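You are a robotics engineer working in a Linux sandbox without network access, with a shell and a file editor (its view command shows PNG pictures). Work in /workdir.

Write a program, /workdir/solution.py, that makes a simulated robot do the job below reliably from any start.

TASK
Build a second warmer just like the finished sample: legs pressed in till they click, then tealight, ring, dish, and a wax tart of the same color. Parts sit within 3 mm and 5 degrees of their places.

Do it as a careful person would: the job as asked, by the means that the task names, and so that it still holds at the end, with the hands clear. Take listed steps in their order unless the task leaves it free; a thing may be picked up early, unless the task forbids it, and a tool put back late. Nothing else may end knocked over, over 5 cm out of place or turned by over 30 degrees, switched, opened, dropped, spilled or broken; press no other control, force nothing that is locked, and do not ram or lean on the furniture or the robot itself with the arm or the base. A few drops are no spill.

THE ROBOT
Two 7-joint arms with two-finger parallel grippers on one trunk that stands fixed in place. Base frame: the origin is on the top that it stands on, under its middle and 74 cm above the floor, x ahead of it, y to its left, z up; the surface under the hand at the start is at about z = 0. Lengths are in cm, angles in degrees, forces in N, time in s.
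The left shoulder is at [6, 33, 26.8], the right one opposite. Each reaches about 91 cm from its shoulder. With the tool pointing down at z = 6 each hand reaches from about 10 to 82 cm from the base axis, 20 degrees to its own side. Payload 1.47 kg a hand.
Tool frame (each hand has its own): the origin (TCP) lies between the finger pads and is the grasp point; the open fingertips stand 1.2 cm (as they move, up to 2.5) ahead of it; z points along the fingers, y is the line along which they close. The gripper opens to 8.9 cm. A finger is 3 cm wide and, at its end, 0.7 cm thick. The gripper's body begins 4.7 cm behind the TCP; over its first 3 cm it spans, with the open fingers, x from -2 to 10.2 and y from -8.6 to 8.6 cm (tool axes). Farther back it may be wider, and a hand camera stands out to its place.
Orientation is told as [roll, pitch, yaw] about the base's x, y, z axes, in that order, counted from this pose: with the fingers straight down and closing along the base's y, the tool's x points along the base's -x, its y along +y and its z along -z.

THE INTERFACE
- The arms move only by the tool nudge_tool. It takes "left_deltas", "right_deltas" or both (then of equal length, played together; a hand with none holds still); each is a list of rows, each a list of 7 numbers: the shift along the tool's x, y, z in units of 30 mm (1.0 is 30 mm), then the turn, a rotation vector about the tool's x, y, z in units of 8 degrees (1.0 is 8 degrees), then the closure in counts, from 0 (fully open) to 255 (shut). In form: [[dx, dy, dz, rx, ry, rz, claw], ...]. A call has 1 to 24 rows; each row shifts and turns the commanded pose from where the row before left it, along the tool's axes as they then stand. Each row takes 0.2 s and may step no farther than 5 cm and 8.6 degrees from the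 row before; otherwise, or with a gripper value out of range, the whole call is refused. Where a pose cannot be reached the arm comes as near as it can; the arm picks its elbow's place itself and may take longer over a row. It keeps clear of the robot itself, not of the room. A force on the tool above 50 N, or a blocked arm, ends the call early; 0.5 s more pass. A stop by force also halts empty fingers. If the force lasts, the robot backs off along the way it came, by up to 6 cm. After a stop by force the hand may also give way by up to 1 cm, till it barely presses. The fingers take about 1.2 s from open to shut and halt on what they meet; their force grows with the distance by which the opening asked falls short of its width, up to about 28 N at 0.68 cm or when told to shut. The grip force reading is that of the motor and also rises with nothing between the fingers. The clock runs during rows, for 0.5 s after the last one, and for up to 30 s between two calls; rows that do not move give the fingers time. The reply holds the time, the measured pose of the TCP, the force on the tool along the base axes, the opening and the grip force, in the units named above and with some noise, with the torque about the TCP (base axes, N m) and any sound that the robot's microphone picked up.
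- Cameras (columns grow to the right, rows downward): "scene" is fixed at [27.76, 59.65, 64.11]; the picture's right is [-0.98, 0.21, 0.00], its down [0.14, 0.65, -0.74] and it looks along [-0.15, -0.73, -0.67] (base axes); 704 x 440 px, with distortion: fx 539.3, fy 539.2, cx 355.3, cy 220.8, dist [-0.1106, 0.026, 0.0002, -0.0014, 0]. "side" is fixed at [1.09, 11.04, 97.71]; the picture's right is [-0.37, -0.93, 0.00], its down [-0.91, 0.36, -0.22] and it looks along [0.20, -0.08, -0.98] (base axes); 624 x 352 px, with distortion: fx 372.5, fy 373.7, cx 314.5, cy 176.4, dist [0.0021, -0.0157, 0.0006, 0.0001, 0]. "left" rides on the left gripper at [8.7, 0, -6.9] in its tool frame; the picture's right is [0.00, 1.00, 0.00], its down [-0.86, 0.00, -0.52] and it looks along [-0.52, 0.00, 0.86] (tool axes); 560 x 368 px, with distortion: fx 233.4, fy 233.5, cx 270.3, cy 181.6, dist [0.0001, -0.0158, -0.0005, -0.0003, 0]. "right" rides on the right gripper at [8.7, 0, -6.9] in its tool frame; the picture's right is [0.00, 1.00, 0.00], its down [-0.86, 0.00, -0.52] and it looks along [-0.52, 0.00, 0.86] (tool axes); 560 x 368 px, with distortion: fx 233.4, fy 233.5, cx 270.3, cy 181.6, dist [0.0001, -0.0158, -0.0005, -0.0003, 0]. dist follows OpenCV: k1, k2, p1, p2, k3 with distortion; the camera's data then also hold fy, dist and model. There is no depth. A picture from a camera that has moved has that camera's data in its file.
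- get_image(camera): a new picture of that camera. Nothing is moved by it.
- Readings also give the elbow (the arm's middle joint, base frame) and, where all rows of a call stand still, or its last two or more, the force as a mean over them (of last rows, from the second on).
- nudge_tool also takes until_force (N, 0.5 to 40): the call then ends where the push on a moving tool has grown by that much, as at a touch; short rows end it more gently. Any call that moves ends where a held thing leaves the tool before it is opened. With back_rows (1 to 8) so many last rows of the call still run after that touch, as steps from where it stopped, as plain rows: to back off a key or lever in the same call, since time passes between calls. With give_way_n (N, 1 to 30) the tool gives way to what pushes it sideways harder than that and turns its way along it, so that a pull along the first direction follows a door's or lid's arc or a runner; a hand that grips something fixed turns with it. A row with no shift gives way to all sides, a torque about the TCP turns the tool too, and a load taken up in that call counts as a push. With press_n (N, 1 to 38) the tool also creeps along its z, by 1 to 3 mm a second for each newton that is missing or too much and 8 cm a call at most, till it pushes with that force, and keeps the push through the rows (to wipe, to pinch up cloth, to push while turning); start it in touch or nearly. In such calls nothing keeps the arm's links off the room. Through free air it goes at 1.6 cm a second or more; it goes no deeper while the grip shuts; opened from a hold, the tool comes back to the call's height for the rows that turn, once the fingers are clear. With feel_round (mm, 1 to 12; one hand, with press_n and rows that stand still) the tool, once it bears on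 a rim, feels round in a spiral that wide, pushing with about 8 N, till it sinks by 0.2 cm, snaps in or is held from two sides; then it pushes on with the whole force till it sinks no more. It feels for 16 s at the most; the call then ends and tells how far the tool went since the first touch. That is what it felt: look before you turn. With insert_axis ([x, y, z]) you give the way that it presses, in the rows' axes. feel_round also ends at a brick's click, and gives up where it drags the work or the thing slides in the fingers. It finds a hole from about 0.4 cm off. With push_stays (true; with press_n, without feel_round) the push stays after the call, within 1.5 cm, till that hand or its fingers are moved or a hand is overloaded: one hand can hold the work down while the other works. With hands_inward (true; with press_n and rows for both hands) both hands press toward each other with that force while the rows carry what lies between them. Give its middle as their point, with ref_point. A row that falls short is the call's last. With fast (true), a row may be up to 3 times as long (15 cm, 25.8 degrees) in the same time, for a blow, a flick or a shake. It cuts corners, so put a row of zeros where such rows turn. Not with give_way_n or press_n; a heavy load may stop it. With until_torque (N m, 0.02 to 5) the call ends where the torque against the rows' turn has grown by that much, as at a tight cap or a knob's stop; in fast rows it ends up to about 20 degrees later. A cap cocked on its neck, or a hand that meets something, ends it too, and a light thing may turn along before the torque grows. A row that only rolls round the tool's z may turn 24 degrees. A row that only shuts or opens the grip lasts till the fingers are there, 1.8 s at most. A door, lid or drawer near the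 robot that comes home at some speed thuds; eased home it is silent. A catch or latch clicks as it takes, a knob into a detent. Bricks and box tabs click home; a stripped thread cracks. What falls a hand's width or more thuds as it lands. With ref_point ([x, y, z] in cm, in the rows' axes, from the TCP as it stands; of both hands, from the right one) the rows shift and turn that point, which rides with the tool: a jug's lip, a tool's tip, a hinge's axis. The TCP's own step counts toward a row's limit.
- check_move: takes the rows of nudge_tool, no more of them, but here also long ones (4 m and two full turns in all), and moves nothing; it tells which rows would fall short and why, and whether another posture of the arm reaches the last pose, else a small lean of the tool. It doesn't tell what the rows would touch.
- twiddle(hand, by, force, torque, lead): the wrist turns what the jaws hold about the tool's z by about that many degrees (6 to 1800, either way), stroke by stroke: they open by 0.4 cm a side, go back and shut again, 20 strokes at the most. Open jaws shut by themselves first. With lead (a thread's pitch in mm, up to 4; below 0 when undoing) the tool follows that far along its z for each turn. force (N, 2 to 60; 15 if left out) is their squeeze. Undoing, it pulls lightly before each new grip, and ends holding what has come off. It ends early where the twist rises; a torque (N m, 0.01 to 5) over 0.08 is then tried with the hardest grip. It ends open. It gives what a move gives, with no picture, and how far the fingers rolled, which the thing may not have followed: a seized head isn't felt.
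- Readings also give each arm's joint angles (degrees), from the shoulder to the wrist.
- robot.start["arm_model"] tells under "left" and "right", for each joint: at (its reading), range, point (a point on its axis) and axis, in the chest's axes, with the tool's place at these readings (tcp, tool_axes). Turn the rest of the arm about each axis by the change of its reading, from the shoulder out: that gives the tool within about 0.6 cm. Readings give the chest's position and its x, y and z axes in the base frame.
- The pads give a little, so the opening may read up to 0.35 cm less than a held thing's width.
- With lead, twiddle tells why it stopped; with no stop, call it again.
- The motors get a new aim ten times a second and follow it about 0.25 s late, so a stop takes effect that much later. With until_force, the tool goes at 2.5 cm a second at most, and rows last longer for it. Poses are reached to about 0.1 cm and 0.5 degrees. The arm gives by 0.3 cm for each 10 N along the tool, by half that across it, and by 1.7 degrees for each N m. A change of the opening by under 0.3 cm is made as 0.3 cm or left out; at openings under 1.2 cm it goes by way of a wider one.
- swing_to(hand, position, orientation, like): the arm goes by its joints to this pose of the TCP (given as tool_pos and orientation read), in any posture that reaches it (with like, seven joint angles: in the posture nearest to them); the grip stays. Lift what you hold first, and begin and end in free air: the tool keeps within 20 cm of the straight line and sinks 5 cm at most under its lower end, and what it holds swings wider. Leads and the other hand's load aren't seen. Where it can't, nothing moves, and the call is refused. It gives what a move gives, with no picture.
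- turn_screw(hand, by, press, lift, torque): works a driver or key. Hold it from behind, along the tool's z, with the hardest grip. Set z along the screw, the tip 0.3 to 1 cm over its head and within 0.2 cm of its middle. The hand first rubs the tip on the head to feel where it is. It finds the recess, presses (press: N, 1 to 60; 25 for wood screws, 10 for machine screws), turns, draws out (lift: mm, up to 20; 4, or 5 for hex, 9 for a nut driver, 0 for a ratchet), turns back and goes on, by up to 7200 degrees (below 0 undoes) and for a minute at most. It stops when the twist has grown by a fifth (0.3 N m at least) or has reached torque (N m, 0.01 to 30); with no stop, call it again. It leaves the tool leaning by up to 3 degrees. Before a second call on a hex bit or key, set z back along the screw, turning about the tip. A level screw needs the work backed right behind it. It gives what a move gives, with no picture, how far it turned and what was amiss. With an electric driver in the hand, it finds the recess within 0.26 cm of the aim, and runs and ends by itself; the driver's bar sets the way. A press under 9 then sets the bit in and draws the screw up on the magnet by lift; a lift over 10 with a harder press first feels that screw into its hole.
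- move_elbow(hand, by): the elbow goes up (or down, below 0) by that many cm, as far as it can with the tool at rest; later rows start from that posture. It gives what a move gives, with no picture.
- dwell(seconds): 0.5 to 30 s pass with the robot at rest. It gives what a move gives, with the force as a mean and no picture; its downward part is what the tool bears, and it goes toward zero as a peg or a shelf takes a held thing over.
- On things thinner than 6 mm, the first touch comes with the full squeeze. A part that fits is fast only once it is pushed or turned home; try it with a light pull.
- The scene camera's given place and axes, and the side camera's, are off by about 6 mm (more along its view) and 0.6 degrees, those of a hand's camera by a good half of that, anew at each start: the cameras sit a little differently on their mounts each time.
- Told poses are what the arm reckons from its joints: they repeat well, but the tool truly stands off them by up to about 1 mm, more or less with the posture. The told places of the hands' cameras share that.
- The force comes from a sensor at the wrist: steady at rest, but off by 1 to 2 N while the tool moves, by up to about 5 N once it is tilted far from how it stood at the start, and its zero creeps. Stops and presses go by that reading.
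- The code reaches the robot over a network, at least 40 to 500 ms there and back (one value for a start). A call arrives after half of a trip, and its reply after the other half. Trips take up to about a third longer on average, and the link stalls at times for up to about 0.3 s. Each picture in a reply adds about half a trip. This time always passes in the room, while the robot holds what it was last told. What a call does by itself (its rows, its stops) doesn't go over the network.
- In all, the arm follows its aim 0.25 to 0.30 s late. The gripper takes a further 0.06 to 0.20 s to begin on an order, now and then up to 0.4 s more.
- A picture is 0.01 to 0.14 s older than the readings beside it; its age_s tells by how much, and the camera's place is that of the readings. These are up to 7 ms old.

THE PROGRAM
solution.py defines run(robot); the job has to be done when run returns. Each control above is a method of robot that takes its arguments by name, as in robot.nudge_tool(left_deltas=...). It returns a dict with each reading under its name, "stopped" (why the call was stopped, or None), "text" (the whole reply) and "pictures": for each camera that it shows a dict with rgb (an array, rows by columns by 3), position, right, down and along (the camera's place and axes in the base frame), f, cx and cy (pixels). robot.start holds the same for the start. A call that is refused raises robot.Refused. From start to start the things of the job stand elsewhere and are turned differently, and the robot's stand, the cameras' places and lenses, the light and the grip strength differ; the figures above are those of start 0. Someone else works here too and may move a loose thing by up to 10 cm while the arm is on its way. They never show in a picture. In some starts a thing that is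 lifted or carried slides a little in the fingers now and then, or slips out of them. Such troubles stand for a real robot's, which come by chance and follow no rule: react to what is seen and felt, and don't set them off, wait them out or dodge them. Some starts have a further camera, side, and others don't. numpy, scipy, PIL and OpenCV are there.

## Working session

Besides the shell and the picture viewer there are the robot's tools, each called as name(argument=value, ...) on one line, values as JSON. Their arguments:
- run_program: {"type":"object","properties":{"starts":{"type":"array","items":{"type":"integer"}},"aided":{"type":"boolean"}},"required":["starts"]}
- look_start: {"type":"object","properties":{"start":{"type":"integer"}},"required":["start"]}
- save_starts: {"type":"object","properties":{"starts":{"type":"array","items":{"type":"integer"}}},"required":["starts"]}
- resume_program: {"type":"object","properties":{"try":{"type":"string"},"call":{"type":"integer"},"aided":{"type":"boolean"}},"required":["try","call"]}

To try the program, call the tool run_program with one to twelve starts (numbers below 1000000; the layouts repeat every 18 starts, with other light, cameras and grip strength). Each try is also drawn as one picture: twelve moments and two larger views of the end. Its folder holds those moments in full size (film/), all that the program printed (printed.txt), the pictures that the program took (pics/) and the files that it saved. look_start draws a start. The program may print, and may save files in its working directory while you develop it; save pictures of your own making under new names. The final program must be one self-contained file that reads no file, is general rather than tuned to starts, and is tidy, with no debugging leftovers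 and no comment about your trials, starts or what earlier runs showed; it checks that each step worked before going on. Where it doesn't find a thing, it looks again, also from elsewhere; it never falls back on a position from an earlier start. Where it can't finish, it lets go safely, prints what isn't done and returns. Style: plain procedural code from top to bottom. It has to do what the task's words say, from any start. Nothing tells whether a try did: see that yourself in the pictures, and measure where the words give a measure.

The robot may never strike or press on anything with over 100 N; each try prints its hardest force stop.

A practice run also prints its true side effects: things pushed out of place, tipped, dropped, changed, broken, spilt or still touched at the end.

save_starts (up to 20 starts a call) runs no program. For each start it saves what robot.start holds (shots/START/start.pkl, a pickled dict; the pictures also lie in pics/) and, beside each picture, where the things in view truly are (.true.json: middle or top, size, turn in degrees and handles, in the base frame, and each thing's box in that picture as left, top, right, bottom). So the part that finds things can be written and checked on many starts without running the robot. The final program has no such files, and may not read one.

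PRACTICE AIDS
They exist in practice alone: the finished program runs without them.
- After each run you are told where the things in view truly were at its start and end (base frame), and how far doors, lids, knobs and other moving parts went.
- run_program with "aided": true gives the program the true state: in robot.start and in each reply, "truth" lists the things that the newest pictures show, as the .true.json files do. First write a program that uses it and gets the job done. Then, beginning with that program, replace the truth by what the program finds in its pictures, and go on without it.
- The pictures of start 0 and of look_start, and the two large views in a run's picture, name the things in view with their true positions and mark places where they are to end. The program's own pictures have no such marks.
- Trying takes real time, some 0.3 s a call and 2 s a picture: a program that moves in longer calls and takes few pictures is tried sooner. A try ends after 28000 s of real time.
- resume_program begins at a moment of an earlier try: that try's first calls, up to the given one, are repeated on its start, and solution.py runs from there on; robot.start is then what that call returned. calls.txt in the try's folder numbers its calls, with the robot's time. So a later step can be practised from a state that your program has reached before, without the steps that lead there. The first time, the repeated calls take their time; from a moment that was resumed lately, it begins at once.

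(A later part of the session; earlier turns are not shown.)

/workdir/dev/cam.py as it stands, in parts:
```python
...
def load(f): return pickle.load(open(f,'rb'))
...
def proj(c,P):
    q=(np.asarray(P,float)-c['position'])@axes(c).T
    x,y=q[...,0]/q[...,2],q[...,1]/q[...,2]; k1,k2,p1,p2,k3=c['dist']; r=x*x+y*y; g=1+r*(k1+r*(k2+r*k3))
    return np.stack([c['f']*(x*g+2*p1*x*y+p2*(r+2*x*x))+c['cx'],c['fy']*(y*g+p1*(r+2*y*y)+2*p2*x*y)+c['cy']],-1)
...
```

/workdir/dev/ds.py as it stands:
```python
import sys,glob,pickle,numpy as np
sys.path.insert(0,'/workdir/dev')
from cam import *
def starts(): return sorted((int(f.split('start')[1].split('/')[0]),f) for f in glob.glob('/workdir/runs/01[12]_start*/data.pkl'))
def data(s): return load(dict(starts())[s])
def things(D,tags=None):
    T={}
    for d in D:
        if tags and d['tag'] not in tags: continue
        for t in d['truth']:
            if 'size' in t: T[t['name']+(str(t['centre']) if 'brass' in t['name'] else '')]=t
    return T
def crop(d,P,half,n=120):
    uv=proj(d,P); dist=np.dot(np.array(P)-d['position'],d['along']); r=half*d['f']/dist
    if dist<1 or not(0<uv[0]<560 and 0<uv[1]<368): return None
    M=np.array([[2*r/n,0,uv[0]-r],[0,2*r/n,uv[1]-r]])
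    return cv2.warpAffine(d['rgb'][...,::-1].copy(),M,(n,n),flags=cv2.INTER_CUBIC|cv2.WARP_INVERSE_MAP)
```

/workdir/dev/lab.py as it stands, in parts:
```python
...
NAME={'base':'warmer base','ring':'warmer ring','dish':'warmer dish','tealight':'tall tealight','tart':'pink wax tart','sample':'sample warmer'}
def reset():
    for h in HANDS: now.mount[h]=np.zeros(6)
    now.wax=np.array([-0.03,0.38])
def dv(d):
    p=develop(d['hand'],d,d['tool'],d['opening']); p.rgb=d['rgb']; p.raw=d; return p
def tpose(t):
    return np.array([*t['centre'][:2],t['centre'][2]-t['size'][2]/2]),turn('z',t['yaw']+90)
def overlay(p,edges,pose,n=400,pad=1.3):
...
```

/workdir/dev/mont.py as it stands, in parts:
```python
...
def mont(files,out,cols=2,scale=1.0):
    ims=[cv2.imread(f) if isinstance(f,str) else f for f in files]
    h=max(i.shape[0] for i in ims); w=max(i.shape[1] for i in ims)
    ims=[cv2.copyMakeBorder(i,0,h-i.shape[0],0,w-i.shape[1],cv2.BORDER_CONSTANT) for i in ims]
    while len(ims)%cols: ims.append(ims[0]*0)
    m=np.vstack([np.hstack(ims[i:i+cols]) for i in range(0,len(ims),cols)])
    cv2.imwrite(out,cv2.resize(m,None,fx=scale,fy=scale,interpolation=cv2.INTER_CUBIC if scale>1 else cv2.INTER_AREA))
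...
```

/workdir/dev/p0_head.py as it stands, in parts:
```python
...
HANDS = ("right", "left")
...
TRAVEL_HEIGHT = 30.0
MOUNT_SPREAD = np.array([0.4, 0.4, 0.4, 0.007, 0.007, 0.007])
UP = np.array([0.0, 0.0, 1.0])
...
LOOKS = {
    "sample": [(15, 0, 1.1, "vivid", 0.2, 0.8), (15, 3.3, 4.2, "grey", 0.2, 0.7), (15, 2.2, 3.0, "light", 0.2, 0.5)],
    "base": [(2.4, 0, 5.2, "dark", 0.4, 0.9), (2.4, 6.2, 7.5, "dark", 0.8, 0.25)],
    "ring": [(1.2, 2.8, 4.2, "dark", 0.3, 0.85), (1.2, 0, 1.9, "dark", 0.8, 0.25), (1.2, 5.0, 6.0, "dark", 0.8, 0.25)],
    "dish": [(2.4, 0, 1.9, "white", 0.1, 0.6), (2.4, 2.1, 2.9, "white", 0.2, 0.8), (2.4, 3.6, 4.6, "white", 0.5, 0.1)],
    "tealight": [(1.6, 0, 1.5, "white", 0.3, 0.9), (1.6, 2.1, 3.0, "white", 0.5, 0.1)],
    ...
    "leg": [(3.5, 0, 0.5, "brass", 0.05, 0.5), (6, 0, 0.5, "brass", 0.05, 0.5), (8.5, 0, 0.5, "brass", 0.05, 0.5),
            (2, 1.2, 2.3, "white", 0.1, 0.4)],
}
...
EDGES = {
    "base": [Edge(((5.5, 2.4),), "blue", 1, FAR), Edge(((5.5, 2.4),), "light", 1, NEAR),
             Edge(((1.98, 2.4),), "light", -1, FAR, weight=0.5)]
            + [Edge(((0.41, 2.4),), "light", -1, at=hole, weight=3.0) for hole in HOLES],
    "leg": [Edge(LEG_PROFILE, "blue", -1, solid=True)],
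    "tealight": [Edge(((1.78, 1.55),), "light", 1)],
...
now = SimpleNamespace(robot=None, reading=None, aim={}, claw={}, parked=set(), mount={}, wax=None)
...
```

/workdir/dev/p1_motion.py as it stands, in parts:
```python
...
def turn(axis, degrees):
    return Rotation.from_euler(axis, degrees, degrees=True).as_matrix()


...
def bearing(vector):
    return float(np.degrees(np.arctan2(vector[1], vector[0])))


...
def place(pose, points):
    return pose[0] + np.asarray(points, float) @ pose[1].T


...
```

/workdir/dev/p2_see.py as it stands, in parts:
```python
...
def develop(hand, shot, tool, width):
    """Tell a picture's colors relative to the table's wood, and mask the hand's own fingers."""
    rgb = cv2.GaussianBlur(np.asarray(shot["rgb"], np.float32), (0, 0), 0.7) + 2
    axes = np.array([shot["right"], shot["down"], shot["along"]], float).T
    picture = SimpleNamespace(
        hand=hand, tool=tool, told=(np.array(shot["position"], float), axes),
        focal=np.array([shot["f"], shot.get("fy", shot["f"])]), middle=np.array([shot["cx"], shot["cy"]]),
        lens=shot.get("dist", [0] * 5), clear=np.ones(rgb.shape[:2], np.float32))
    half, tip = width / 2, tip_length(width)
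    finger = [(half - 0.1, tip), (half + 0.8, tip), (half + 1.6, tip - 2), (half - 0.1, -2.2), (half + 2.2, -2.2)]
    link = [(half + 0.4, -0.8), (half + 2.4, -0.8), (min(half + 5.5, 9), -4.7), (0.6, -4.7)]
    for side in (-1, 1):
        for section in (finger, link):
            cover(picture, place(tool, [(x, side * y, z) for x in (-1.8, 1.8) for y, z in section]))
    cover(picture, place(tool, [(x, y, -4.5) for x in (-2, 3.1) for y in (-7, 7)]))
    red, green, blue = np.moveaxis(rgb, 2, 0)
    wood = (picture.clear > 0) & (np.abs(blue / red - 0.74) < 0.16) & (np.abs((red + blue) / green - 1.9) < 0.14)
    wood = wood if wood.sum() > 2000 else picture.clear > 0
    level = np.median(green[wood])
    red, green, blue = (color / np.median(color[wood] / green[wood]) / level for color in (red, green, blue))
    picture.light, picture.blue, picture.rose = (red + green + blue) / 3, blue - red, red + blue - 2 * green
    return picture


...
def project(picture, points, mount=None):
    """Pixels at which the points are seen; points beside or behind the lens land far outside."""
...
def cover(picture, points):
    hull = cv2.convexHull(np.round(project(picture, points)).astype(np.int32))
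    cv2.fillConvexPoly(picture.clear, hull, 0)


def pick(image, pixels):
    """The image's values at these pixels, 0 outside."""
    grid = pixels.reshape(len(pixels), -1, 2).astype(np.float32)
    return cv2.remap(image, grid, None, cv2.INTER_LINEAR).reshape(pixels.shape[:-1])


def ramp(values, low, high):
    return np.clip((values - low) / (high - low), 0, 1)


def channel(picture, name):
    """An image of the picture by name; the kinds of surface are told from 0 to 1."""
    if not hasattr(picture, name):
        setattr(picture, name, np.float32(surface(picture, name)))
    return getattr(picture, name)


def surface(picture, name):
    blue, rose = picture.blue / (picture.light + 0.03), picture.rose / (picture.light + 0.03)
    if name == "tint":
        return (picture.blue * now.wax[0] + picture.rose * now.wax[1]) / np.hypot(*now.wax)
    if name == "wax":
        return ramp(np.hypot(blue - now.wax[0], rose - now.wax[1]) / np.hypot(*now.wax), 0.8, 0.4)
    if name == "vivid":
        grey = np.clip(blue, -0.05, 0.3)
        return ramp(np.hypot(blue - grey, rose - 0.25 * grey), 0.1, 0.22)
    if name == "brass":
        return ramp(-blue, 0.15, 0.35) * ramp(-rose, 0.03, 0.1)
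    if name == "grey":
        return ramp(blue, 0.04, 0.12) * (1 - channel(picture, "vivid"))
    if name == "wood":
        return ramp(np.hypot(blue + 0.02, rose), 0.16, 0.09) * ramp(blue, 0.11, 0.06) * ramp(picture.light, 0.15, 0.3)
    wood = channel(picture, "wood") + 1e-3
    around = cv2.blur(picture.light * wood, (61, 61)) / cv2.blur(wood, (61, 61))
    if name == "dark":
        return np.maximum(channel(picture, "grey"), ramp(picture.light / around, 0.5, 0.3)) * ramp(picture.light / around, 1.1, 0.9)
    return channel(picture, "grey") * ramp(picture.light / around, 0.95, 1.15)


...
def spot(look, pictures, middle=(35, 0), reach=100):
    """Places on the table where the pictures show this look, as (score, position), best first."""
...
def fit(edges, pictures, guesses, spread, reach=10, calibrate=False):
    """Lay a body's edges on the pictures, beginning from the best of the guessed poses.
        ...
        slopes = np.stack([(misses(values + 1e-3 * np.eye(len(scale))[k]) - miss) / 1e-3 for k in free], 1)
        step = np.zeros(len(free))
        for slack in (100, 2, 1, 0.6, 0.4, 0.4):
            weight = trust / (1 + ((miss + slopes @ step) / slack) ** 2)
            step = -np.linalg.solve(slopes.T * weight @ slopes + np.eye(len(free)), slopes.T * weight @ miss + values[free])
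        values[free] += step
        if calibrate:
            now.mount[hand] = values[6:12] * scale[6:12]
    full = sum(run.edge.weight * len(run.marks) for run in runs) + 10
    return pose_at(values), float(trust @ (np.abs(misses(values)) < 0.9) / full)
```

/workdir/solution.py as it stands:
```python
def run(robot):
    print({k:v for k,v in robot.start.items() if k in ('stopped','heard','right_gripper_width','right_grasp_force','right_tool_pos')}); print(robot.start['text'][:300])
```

View /tmp/c.png

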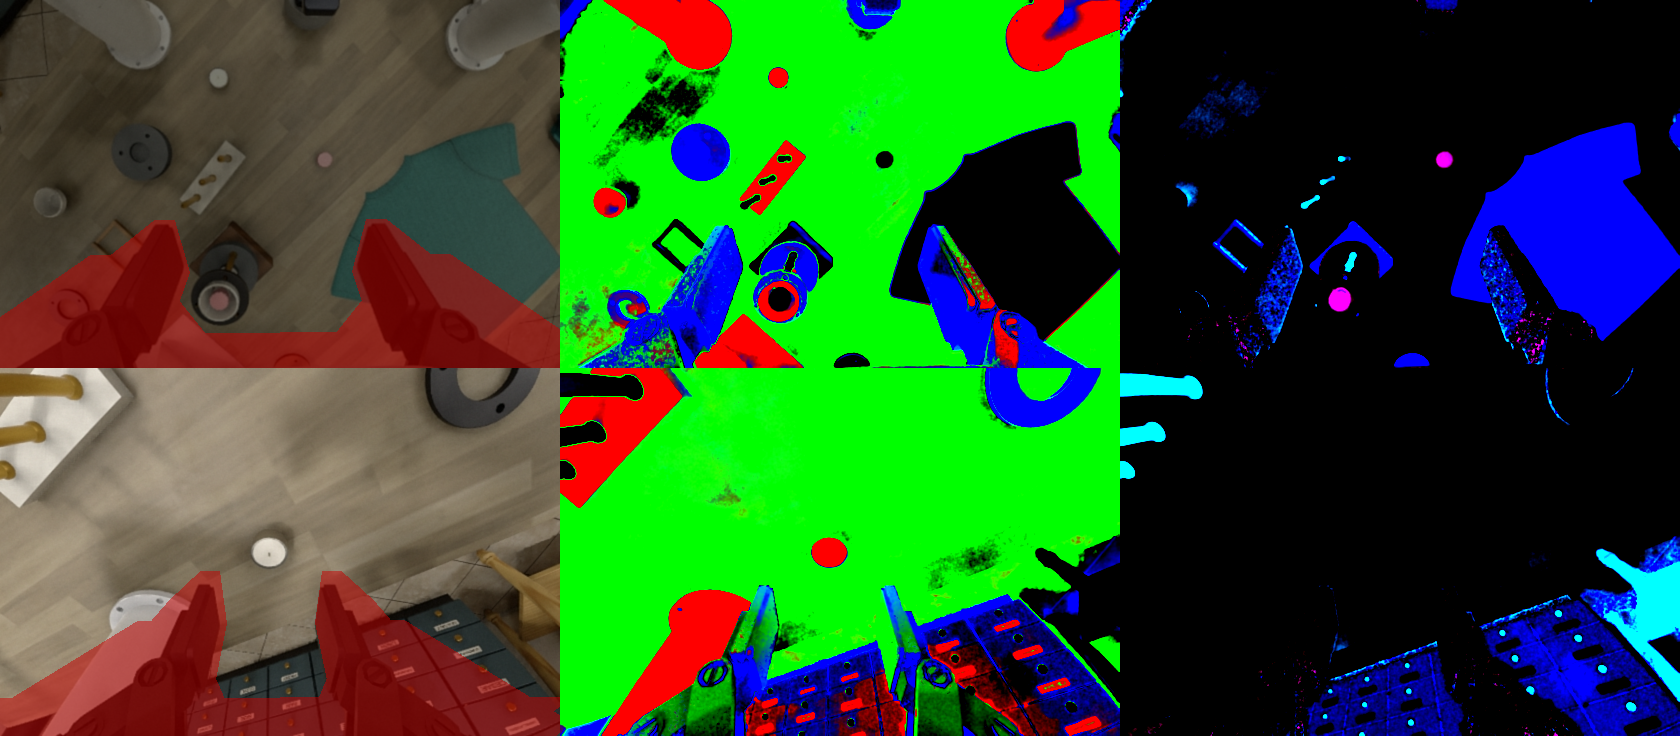

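```bash
cd /workdir; python3 - <<'E'
s=open('dev/p2_see.py').read()
old=s[s.index('    finger = [(half'):s.index('    red, green, blue = np.moveaxis')]
new='''    finger = [(half - 0.1, tip), (half + 0.8, tip), (half + 1.5, tip - 2), (half - 0.1, tip - 4.6), (half + 1.9, tip - 4.6)]
    link = [(half + 0.6, tip - 3.6), (half + 2.2, tip - 3.6), (half / 2 + 5.5, -4.7), (half / 2 + 0.8, -4.7)]
    for side in (-1, 1):
        for depth, section in ((1.65, finger), (1.4, link)):
            cover(picture, place(tool, [(x, side * y, z) for x in (-depth, depth) for y, z in section]))
    picture.clear[-22:] = 0
'''
s=s.replace(old,new)
s=s.replace('ramp(np.hypot(blue + 0.02, rose), 0.16, 0.09)','ramp(np.hypot(blue + 0.04, rose), 0.18, 0.11)')
s=s.replace('''        return (picture.blue * now.wax[0]''','''        return (picture.blue * now.wax[0]''')
open('dev/p2_see.py','w').write(s)
s=open('dev/p0_head.py').read()
s=s.replace('(15, 2.2, 3.0, "light", 0.2, 0.5)','(15.3, 1.9, 3.0, "grey", 0.3, 0.8)')
open('dev/p0_head.py','w').write(s)
E
cat > dev/e_spot.py <<'E'
exec(open('/workdir/dev/lab.py').read())
import time
for s,f in starts():
    D=load(f); S=[d for d in D if d['tag']=='survey']; T=things(S); P=[dv(d) for d in S]; line=f'{s:2} '; t0=time.time()
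    for k in LOOKS:
        if k not in NAME and k!='leg': continue
        c=spot(k,P)
        tr=[t['centre'] for n,t in T.items() if 'brass' in n] if k=='leg' else [T[NAME[k]]['centre']]
        good=[min([x for x in c if gap(x[1],t)<1.5] or [(0,np.array([99,99]))],key=lambda x:-x[0]) for t in tr]
        bad=[x for x in c if min(gap(x[1],t) for t in tr)>1.5]
        line+=f"{k[:4]} {min(g[0] for g in good):.2f} e{max(gap(g[1],t) for g,t in zip(good,tr)):.1f}"+(f" x{bad[0][0]:.2f}"+(f"@{bad[0][1][0]:.0f},{bad[0][1][1]:.0f}" if bad[0][0]>0.3 else '') if bad else '')+' | '
    print(line,f'{time.time()-t0:.1f}s')
E
python3 dev/e_spot.py
```

```text
 0 samp 0.94 e0.3 x0.54@70,-55 | base 0.85 e0.7 x0.55@-2,-1 | ring 0.94 e0.1 x0.24 | dish 0.94 e0.1 x0.67@42,18 | teal 0.93 e0.2 x0.56@78,-54 | tart 0.95 e0.1 x0.13 | leg 0.54 e0.5 x0.65@53,-81 |  3.1s
 1 samp 0.79 e0.5 x0.37@73,-55 | base 0.91 e0.6 x0.50@45,-3 | ring 0.94 e0.0 x0.45@52,-82 | dish 0.95 e0.1 x0.69@40,18 | teal 0.95 e0.1 x0.51@43,18 | tart 0.93 e0.3 x0.12 | leg 0.64 e0.4 x0.34@62,-78 |  3.0s
 2 samp 0.77 e0.3 x0.28 | base 0.93 e0.7 x0.62@-2,-1 | ring 0.84 e0.1 x0.25 | dish 0.89 e1.0 x0.60@41,24 | teal 0.90 e0.0 x0.51@5,-0 | tart 0.90 e0.1 x0.12 | leg 0.59 e0.4 x0.15 |  3.0s
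 3 samp 0.94 e0.3 x0.32@72,-57 | base 0.96 e0.5 x0.50@45,-11 | ring 0.92 e0.2 x0.19 | dish 0.82 e0.4 x0.67@37,15 | teal 0.92 e0.2 x0.49@36,17 | tart 0.96 e0.2 x0.10 | leg 0.54 e0.3 x0.08 |  3.0s
 4 samp 0.83 e0.9 x0.14 | base 0.94 e0.6 x0.53@1,0 | ring 0.94 e0.4 x0.26 | dish 0.87 e0.1 x0.78@32,-26 | teal 0.94 e0.0 x0.52@34,-26 | tart 0.96 e0.1 x0.19 | leg 0.75 e0.4 x0.12 |  3.0s
 5 samp 0.89 e0.7 x0.17 | base 0.96 e0.8 x0.53@1,0 | ring 0.89 e0.4 x0.25 | dish 0.94 e0.3 x0.79@31,-10 | teal 0.95 e0.1 x0.51@33,-10 | tart 0.93 e0.4 x0.20 | leg 0.68 e0.3 |  3.2s
 6 samp 0.90 e0.4 x0.32@73,-58 | base 0.83 e0.6 x0.60@-2,-1 | ring 0.91 e0.1 x0.24 | dish 0.93 e0.1 x0.81@36,6 | teal 0.94 e0.3 x0.58@29,15 | tart 0.95 e0.2 x0.12 | leg 0.66 e0.3 x0.61@63,-81 |  3.0s
 7 samp 0.94 e0.4 x0.34@73,-61 | base 0.95 e0.6 x0.51@-2,-2 | ring 0.94 e0.0 x0.25 | dish 0.94 e0.1 x0.70@31,1 | teal 0.92 e0.2 x0.44@30,12 | tart 0.87 e0.4 x0.18 | leg 0.46 e0.3 |  2.9s
 8 samp 0.93 e0.4 x0.39@73,-59 | base 0.92 e0.1 x0.60@-2,-0 | ring 0.95 e0.3 x0.22 | dish 0.92 e0.4 x0.73@45,16 | teal 0.93 e0.1 x0.48@4,1 | tart 0.96 e0.1 x0.09 | leg 0.68 e0.2 x0.60@63,-82 |  3.0s
 9 samp 0.94 e0.1 x0.37@73,-55 | base 0.87 e1.1 x0.48@46,-3 | ring 0.92 e0.2 x0.25 | dish 0.94 e0.2 x0.69@35,20 | teal 0.78 e0.3 x0.50@33,22 | tart 0.95 e0.1 x0.10 | leg 0.45 e1.2 x0.34@62,-78 |  3.0s
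10 samp 0.93 e0.2 x0.38@74,-56 | base 0.95 e0.8 x0.61@-2,-2 | ring 0.94 e0.2 x0.25 | dish 0.93 e0.4 x0.68@36,22 | teal 0.95 e0.1 x0.49@40,32 | tart 0.95 e0.1 x0.11 | leg 0.65 e0.3 x0.13 |  3.0s
12 samp 0.94 e0.5 x0.35@73,-61 | base 0.94 e0.3 x0.46@45,-18 | ring 0.85 e0.2 x0.29 | dish 0.92 e0.4 x0.71@36,-5 | teal 0.93 e0.2 x0.52@31,5 | tart 0.93 e0.3 x0.17 | leg 0.60 e0.7 |  3.0s
14 samp 0.93 e0.4 x0.35@73,-59 | base 0.86 e0.4 x0.44@45,-6 | ring 0.94 e0.3 x0.22 | dish 0.95 e0.1 x0.70@34,19 | teal 0.89 e0.2 x0.49@36,19 | tart 0.82 e0.5 x0.12 | leg 0.52 e0.4 x0.58@64,-82 |  3.1s
15 samp 0.94 e0.3 x0.43@69,-65 | base 0.95 e0.7 x0.40@40,-23 | ring 0.93 e0.1 x0.38@1,0 | dish 0.93 e0.2 x0.80@22,3 | teal 0.92 e0.2 x0.48@24,4 | tart 0.93 e0.1 x0.16 | leg 0.66 e0.3 x0.13 |  3.0s
16 samp 0.51 e0.7 x0.43@74,-63 | base 0.95 e0.7 x0.49@45,-18 | ring 0.91 e0.6 x0.26 | dish 0.93 e0.8 x0.63@32,-12 | teal 0.90 e0.4 x0.43@30,-14 | tart 0.46 e0.7 x0.15 | leg 0.60 e0.5 |  3.0s
17 samp 0.90 e0.7 x0.19 | base 0.96 e0.3 x0.54@51,-16 | ring 0.77 e0.3 x0.26 | dish 0.94 e0.2 x0.69@30,-16 | teal 0.94 e0.3 x0.58@27,-16 | tart 0.95 e0.1 x0.14 | leg 0.76 e0.3 x0.27 |  3.1s
```

```bash
cd /workdir; cat > /tmp/a.py <<'E'
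exec(open('dev/lab.py').read())
D=data(16); ims=[]
for d in (D[0],D[4],D[9]):
    p=dv(d); im=d['rgb'][...,::-1].copy(); im[p.clear==0,2]=150; ims.append(im)
    g=lambda *n:(np.dstack([channel(p,k) for k in n])*255).astype(np.uint8)
    ims+= [g('dark','wood','white'),g('vivid','brass','wax')]
mont(ims,'/tmp/c.png',3,1)
for s,f in starts():
    D=load(f); o=[]
    for d in D:
        if d['tag'] in('survey','sample'):
            T=things([d]); p=dv(d)
            for n,z in (('sample warmer',15),('pink wax tart',1.7)):
                if n in T:
                    px=project(p,np.array([[*T[n]['centre'][:2],z]]))
                    if pick(p.clear,px)[0]>0.9: l=pick(p.light,px)[0]+0.03; o.append(f"{n[0]}{d['hand'][0]}{pick(p.blue,px)[0]/l:.2f},{pick(p.rose,px)[0]/l:.2f}")
    if s in (0,2,14,16,17): print(s,*o)
E
python3 /tmp/a.py
```

```text
0 sr0.08,0.29 pr-0.07,0.41 sr0.05,0.32 sl-0.06,0.41 pl0.06,0.31 pl-0.07,0.42 sl-0.05,0.41 pl-0.08,0.42 pl-0.09,0.42 sl0.05,0.31 pl-0.02,0.38
2 sr0.05,0.31 pr0.02,0.35 sr-0.02,0.36 sl-0.01,0.39 pl0.07,0.29 pl-0.04,0.38 sl-0.03,0.37 pl-0.03,0.39 pl-0.03,0.30 sr-0.08,0.42
14 sr0.10,0.28 pr0.13,0.24 pr0.18,0.08 sr0.08,0.29 pr0.06,0.30 pl-0.02,0.39 pl-0.03,0.39 pl-0.05,0.41 sl0.03,0.34 pl-0.04,0.38
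16 sr0.19,0.20 pr0.27,0.12 sr0.27,0.12 pr0.27,0.12 sr0.19,0.17 pr0.18,0.18 sl-0.05,0.41 pl-0.05,0.42 pl-0.05,0.41 pl-0.06,0.40 sr0.17,0.20 pr0.27,0.12
17 sr-0.05,0.45 pr0.09,0.31 sr0.09,0.32 pr0.03,0.38 sr0.02,0.40 pl0.03,0.34 pl-0.02,0.37 pl0.00,0.36 sr-0.04,0.44
```

View /tmp/c.png

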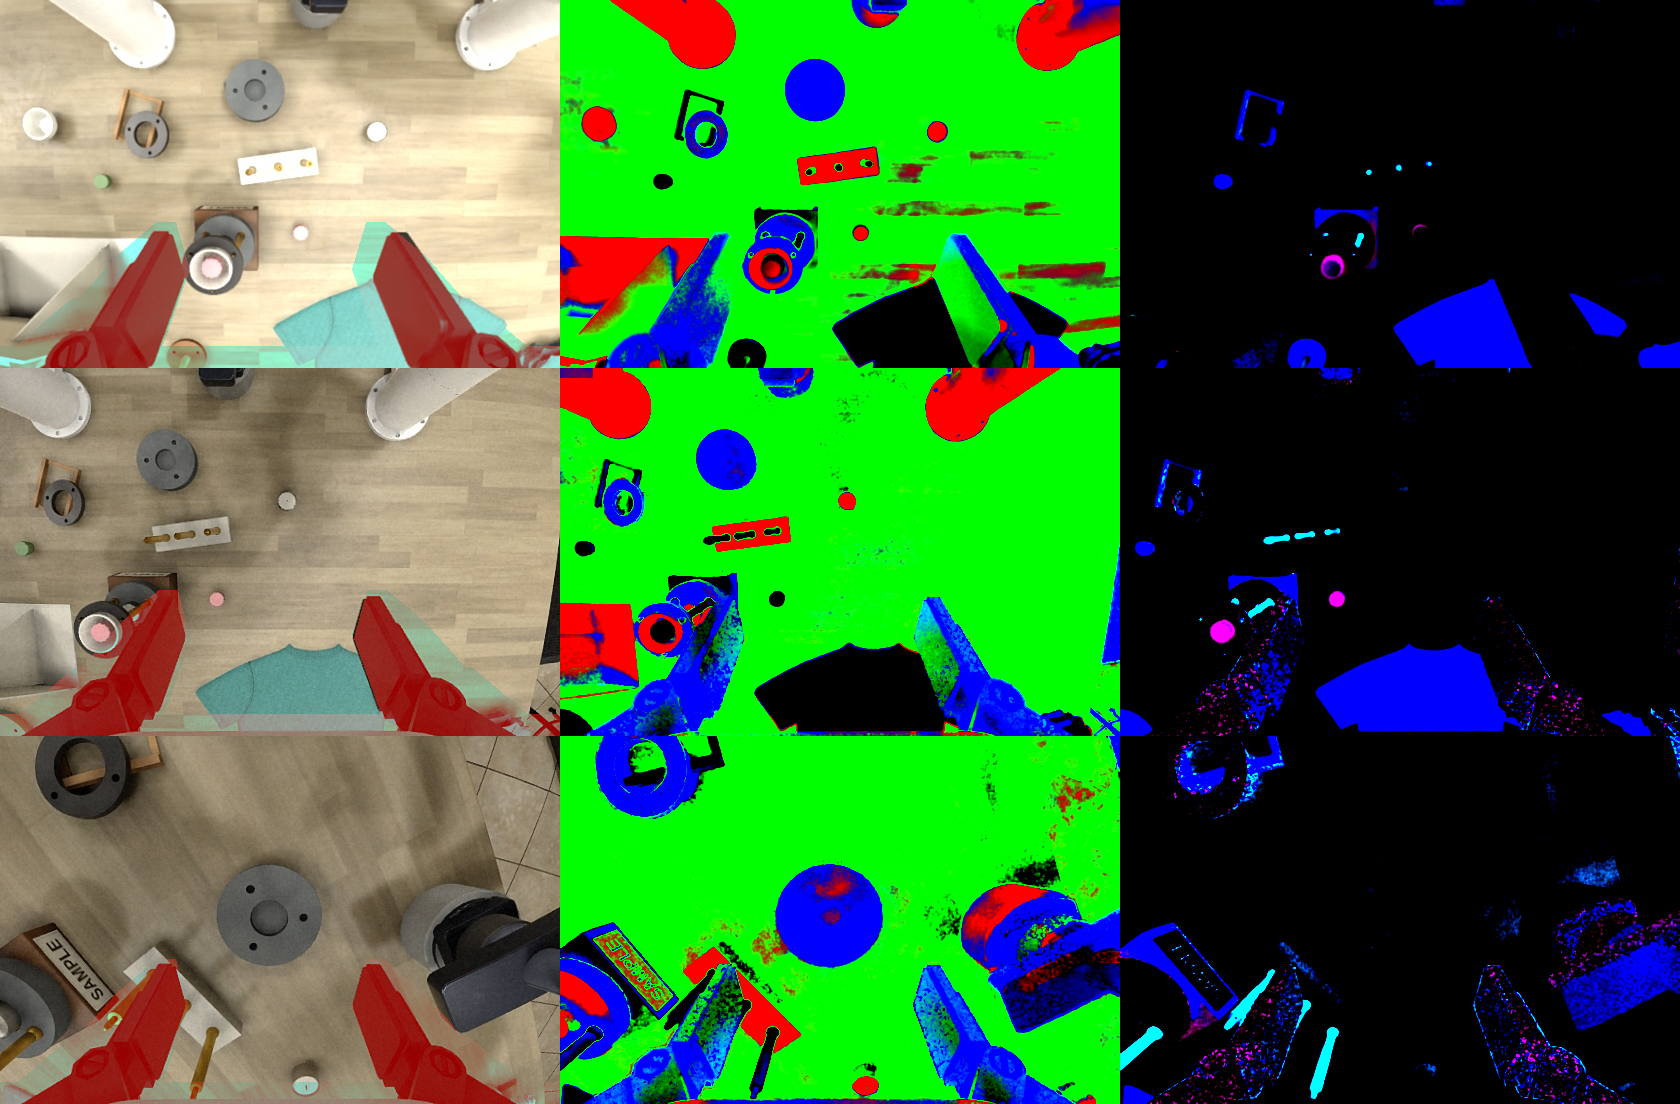

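```bash
cd /workdir; python3 - <<'E'
s=open('dev/p2_see.py').read()
s=s.replace('''    level = np.median(green[wood])
''','''    picture.glare = ramp(rgb.max(2), 245, 253) * ramp(rgb.min(2), 205, 230)
    level = np.median(green[wood])
''')
s=s.replace('''        return ramp(np.hypot(blue - now.wax[0], rose - now.wax[1]) / np.hypot(*now.wax), 0.8, 0.4)
''','''        alike = ramp(np.hypot(blue - now.wax[0], rose - now.wax[1]) / np.hypot(*now.wax), 0.8, 0.45)
        return np.maximum(alike, 0.6 * picture.glare)
''')
s=s.replace('''        return ramp(np.hypot(blue - grey, rose - 0.25 * grey), 0.1, 0.22)
''','''        return ramp(np.hypot(blue - grey, rose - 0.25 * grey), 0.1, 0.22)
    if name == "colored":
        return np.maximum(channel(picture, "vivid"), 0.6 * picture.glare)
''')
s=s.replace('''    full = sum(run.edge.weight * len(run.marks) for run in runs) + 10
''','''    values[12:] = np.clip(values[12:], -2, 2)
    full = sum(run.edge.weight * len(run.marks) for run in runs) + 10
    now.swell = values[12:] * 0.4
''')
open('dev/p2_see.py','w').write(s)
s=open('dev/p0_head.py').read()
s=s.replace('(15, 0, 1.1, "vivid", 0.2, 0.8)','(15, 0, 1.1, "colored", 0.2, 0.8)')
s=s.replace('[0.4, 0.4, 0.4, 0.007','[0.4, 0.4, 0.7, 0.007')
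s=s.replace('(2.4, 3.6, 4.6, "white", 0.5, 0.1)]','(2.4, 3.6, 4.6, "white", 0.5, 0.1),\n             (2.4, 0, 2.5, "brass", 0.1, 0.02)]')
s=s.replace('(2, 1.2, 2.3, "white", 0.1, 0.4)]','(6, 1.3, 2.2, "brass", 0.6, 0.35), (2, 1.2, 2.3, "white", 0.1, 0.4)]')
open('dev/p0_head.py','w').write(s)
E
cat > dev/e_cal.py <<'E'
exec(open('/workdir/dev/lab.py').read())
import time
M={}; SW=[]
for s,f in starts():
    reset(); D=load(f); line=f'{s:2} '
    for h in HANDS:
        B=[d for d in D if d['tag']=='base' and d['hand']==h]
        if len(B)<2: continue
        t=things(B)['warmer base']; tp=tpose(t); P=[dv(d) for d in B]; t0=time.time()
        c=spot('base',P,tp[0],12)[0][1]
        pose,q=fit(EDGES['base'],P,[(c,turn('z',a)) for a in range(0,120,6)],(1,1,0,0,0,10),reach=16,calibrate=True)
        line+=f"{h[0]}{len(B)} q{q:.2f} e{(pose[0]-tp[0])[:2]} y{(bearing(pose[1][:,0])-bearing(tp[1][:,0])+60)%120-60:.1f} m{now.mount[h][:3]}{np.degrees(now.mount[h][3:])} "
        SW.append(now.swell)
    M[s]=dict(now.mount); print(line,f'{time.time()-t0:.1f}s')
print(np.mean(SW,0),np.std(SW,0)); pickle.dump(M,open('/tmp/mounts.pkl','wb'))
E
python3 dev/e_cal.py
```

```text
 0 r4 q0.95 e[0.09 0.03] y-0.2 m[-0.02 -0.03 -0.27][-0.42 -0.01 -0.09] l4 q0.88 e[0.15 0.08] y0.1 m[0.11 0.06 0.4 ][-0.4   0.29 -0.07]  0.3s
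 1 r4 q0.91 e[-0.04  0.03] y0.4 m[ 0.13 -0.4  -0.33][-0.17 -0.23  0.01] l4 q0.87 e[-0.   -0.14] y0.6 m[-0.14 -0.12  0.37][-0.08 -0.06 -0.04]  0.4s
 2 r4 q0.93 e[-0.02  0.12] y0.4 m[ 0.03  0.35 -0.76][-0.12  0.37 -0.04] l4 q0.88 e[-0.03 -0.04] y-0.1 m[ 0.18 -0.1  -0.59][-0.51  0.31 -0.03]  0.3s
 3 r4 q0.91 e[-0.01 -0.02] y0.2 m[ 0.23  0.12 -0.54][0.47 0.37 0.02] l4 q0.90 e[-0.02  0.1 ] y0.2 m[-0.05  0.28  0.37][0.03 0.09 0.13]  0.3s
 4 r4 q0.94 e[0.01 0.02] y0.6 m[ 0.12 -0.24 -0.02][-0.04  0.18 -0.21] l4 q0.90 e[-0.07 -0.07] y0.5 m[ 0.09  0.1  -0.56][-0.11 -0.34  0.03]  0.4s
 5 r4 q0.90 e[ 0.05 -0.03] y-0.1 m[ 0.05  0.04 -0.42][-0.19  0.37 -0.12] l4 q0.93 e[0.13 0.12] y-0.3 m[-0.24  0.07 -0.07][-0.32  0.03  0.01]  0.3s
 6 r4 q0.92 e[ 0.08 -0.05] y-0.1 m[-0.29  0.18 -0.65][-0.23  0.14 -0.04] l4 q0.92 e[-0.11  0.16] y0.5 m[-0.15 -0.61  0.32][-0.65  0.59  0.04]  0.3s
 7 r4 q0.93 e[0.13 0.02] y-0.4 m[ 0.04 -0.09  0.2 ][-0.08  0.49 -0.13] l4 q0.94 e[-0.02  0.18] y-0.2 m[ 0.21 -0.26 -0.64][ 0.03  0.17 -0.23]  0.3s
 8 r4 q0.96 e[0.02 0.08] y0.1 m[ 0.42 -0.21  0.07][-0.42 -0.13  0.04] l4 q0.95 e[0.05 0.22] y0.2 m[ 0.02 -0.22 -0.13][-0.21  0.32  0.05]  0.3s
 9 r4 q0.92 e[ 0.02 -0.06] y-0.4 m[-0.11 -0.39  0.04][ 0.06  0.3  -0.1 ] l4 q0.89 e[ 0.11 -0.03] y-0.1 m[-0.21 -0.21  0.48][-0.02 -0.17 -0.18]  0.3s
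10 r4 q0.97 e[ 0.06 -0.05] y-0.4 m[-0.15  0.3   0.29][ 0.38  0.02 -0.28] l4 q0.90 e[0.16 0.13] y-0.6 m[-0.04  0.1   0.2 ][-0.01  0.32 -0.08]  0.3s
12 r4 q0.93 e[-0.04 -0.01] y-0.4 m[ 0.25  0.05 -0.21][-0.25  0.04  0.22] l2 q0.93 e[-0.02 -0.14] y0.3 m[ 0.19 -0.02 -0.14][0.17 0.3  0.07]  0.2s
14 r4 q0.87 e[-0.05  0.01] y-0.5 m[0.01 0.19 0.36][-0.11  0.07  0.11] l4 q0.86 e[ 0.03 -0.16] y-0.8 m[-0.62 -0.4  -0.07][-0.16 -0.   -0.01]  0.3s
15 r4 q0.93 e[ 0.05 -0.12] y-0.3 m[ 0.03 -0.38  0.02][0.06 0.24 0.02] l2 q0.91 e[ 0.14 -0.1 ] y-0.8 m[-0.16  0.01  0.66][-0.09  0.2   0.03]  0.2s
16 r4 q0.96 e[-0.05  0.02] y-0.2 m[-0.34 -0.12  0.96][-0.29 -0.22 -0.1 ] l4 q0.90 e[-0.17 -0.06] y0.0 m[-0.14 -0.12 -0.38][-0.02  0.8  -0.31]  0.3s
17 r4 q0.90 e[-0.   -0.04] y-0.4 m[-0.08  0.02  0.03][-0.41  0.48  0.09]  0.3s
[-0.36 -0.17 -0.07  0.07  0.07  0.06] [0.07 0.1  0.08 0.12 0.11 0.11]
```

```bash
cd /workdir; sed -i 's/(5.5, 2.4)/(5.48, 2.4)/g' dev/p0_head.py; cat > dev/e_fit.py <<'E'
exec(open('/workdir/dev/lab.py').read())
M=pickle.load(open('/tmp/mounts.pkl','rb')); ims=[]
for k in sys.argv[1:]:
    E=[];SW=[]
    for s,f in starts():
        reset(); now.mount.update(M[s]); D=load(f)
        for d in D:
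            if d['tag']!=k: continue
            T=things([d]); p=dv(d)
            if k=='leg':
                ts=[t for n,t in T.items() if 'brass' in n]; t=min(ts,key=lambda t:np.linalg.norm(proj(d,t['centre'])-[270,180]))
            elif NAME[k] in T: t=T[NAME[k]]
            else: continue
            tp=tpose(t); c=spot(k,[p],tp[0],10)
            c=[x for x in c if k!='leg' or gap(x[1],tp[0])<3]
            if not c or gap(c[0][1],tp[0])>2: print('miss',s,k,c[:2]); continue
            at=c[0][1]+UP*{'leg':1.3,'ring':0.5}.get(k,0)
            G=[(at,turn('z',a)) for a in (range(0,120,6) if k=='ring' else [0])]
            pose,q=fit(EDGES[k],[p],G,(1,1,0.6,5,5,10) if k=='ring' else (1,1,0,0,0,0),reach=12)
            e=pose[0]-tp[0]; v=p.told[1][:,2]*[1,1,0]; v/=np.linalg.norm(v)+1e-9
            tilt=np.degrees(np.arccos(pose[1][2,2]))
            E.append([e@v,np.cross(v,e)[2],e[2],tilt-t['tilt'],((bearing(pose[1][:,0])-bearing(tp[1][:,0])+60)%120-60)*(k=='ring'),q,c[0][0],gap(c[0][1],tp[0])]); SW.append(now.swell)
            if q<0.6 or np.linalg.norm(e)>0.3: print(s,k,np.array(E[-1])); ims.append(overlay(p,EDGES[k],pose,280))
            elif len(E) in (1,12): ims.append(overlay(p,EDGES[k],pose,280))
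    print(k,len(E),'along,lat,z,tilt,yaw,q,spot,spoterr\n mean',np.mean(E,0),'\n std ',np.std(E,0),'\n min ',np.min(E,0),'swell',np.mean(SW,0),np.std(SW,0))
mont(ims[:24],'/tmp/c.png',6,1)
E
python3 dev/e_fit.py leg tealight ring dish tart
```

```text
17 leg [-0.65 -0.09 -0.    0.   -0.    0.49  0.75  0.81]
leg 32 along,lat,z,tilt,yaw,q,spot,spoterr
 mean [-0.01 -0.01 -0.    0.    0.    0.82  0.77  0.34] 
 std  [0.15 0.09 0.   0.   0.   0.09 0.01 0.18] 
 min  [-0.65 -0.2  -0.    0.   -0.    0.49  0.74  0.14] swell [-0.44] [0.1]
miss 0 tealight [(np.float64(0.4143160664892074), array([ 0.3, -0.6,  0. ])), (np.float64(0.2197732986934363), array([ 0.3, -4.2,  0. ]))]
0 tealight [ 0.09 -0.21 -0.05  0.    0.    0.52  0.78  0.22]
1 tealight [ 0.3   0.11 -0.05  0.    0.    0.63  0.77  0.41]
2 tealight [ 0.53 -0.01 -0.05  0.    0.    0.75  0.62  0.41]
3 tealight [ 0.51  1.06 -0.05  0.    0.    0.83  0.63  1.  ]
4 tealight [ 0.4  -0.02 -0.05  0.    0.    0.84  0.63  0.22]
5 tealight [ 0.46  0.02 -0.05  0.    0.    0.8   0.77  0.28]
6 tealight [ 0.39  0.13 -0.05  0.    0.    0.8   0.76  0.28]
6 tealight [ 0.55 -0.19 -0.05  0.    0.    0.77  0.62  0.45]
7 tealight [ 0.31  0.08 -0.05  0.   -0.    0.8   0.76  0.22]
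8 tealight [ 0.52  0.03 -0.05  0.    0.    0.8   0.77  0.54]
8 tealight [ 0.14 -0.19 -0.05  0.    0.    0.57  0.78  0.22]
9 tealight [ 0.3   0.01 -0.05  0.   -0.    0.78  0.76  0.41]
10 tealight [ 0.35  0.05 -0.05  0.    0.    0.8   0.78  0.22]
12 tealight [ 0.29 -0.05 -0.05  0.   -0.    0.8   0.77  0.22]
miss 12 tealight [(np.float64(0.8012733532042546), array([31.1,  4.5,  0. ])), (np.float64(0.7807536956918697), array([21.2,  2.7,  0. ]))]
14 tealight [ 0.25  0.16 -0.05  0.    0.    0.63  0.77  0.14]
15 tealight [ 0.51 -0.13 -0.05  0.   -0.    0.8   0.77  0.54]
16 tealight [ 0.32  0.1  -0.05  0.   -0.    0.57  0.77  0.41]
17 tealight [ 0.44 -0.08 -0.05  0.   -0.    0.8   0.65  0.41]
tealight 30 along,lat,z,tilt,yaw,q,spot,spoterr
 mean [ 0.28  0.03 -0.05  0.    0.    0.75  0.75  0.3 ] 
 std  [0.16 0.22 0.   0.   0.   0.08 0.06 0.18] 
 min  [ 0.02 -0.22 -0.05  0.   -0.    0.52  0.62  0.14] swell [-0.42] [0.19]
12 ring [ 0.01  0.01 -0.11 -2.63  5.78  0.49  0.64  0.45]
ring 32 along,lat,z,tilt,yaw,q,spot,spoterr
 mean [-0.   -0.01  0.02  0.17  0.26  0.85  0.73  0.31] 
 std  [0.08 0.07 0.06 0.55 1.07 0.1  0.08 0.17] 
 min  [-0.14 -0.19 -0.11 -2.63 -0.63  0.49  0.49  0.14] swell [ 0.09  0.23 -0.11 -0.15 -0.11 -0.17] [0.11 0.12 0.1  0.1  0.14 0.12]
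16 dish [-0.01 -0.01  0.    0.    0.    0.55  0.79  0.14]
16 dish [-0.1   0.01  0.    0.    0.    0.57  0.8   0.14]
dish 30 along,lat,z,tilt,yaw,q,spot,spoterr
 mean [-0.02 -0.    0.    0.    0.    0.82  0.78  0.22] 
 std  [0.08 0.07 0.   0.   0.   0.11 0.04 0.08] 
 min  [-0.16 -0.18  0.    0.   -0.    0.55  0.63  0.14] swell [-0.76 -0.05] [0.11 0.14]
0 tart [-0.19 -0.1  -0.05  0.   -0.    0.59  0.67  0.28]
5 tart [-0.05  0.02 -0.05  0.   -0.    0.58  0.68  0.51]
6 tart [ 0.21  0.24 -0.05  0.    0.    0.74  0.78  0.22]
6 tart [ 0.08 -0.26 -0.05  0.    0.    0.58  0.64  0.28]
10 tart [-0.1  -0.15 -0.05  0.    0.    0.58  0.67  0.28]
17 tart [-0.39 -0.07 -0.05  0.    0.    0.74  0.79  0.41]
tart 30 along,lat,z,tilt,yaw,q,spot,spoterr
 mean [-0.01 -0.   -0.05  0.    0.    0.72  0.77  0.26] 
 std  [0.15 0.12 0.   0.   0.   0.07 0.06 0.1 ] 
 min  [-0.39 -0.26 -0.05  0.    0.    0.58  0.52  0.14] swell [-0.22] [0.14]
```

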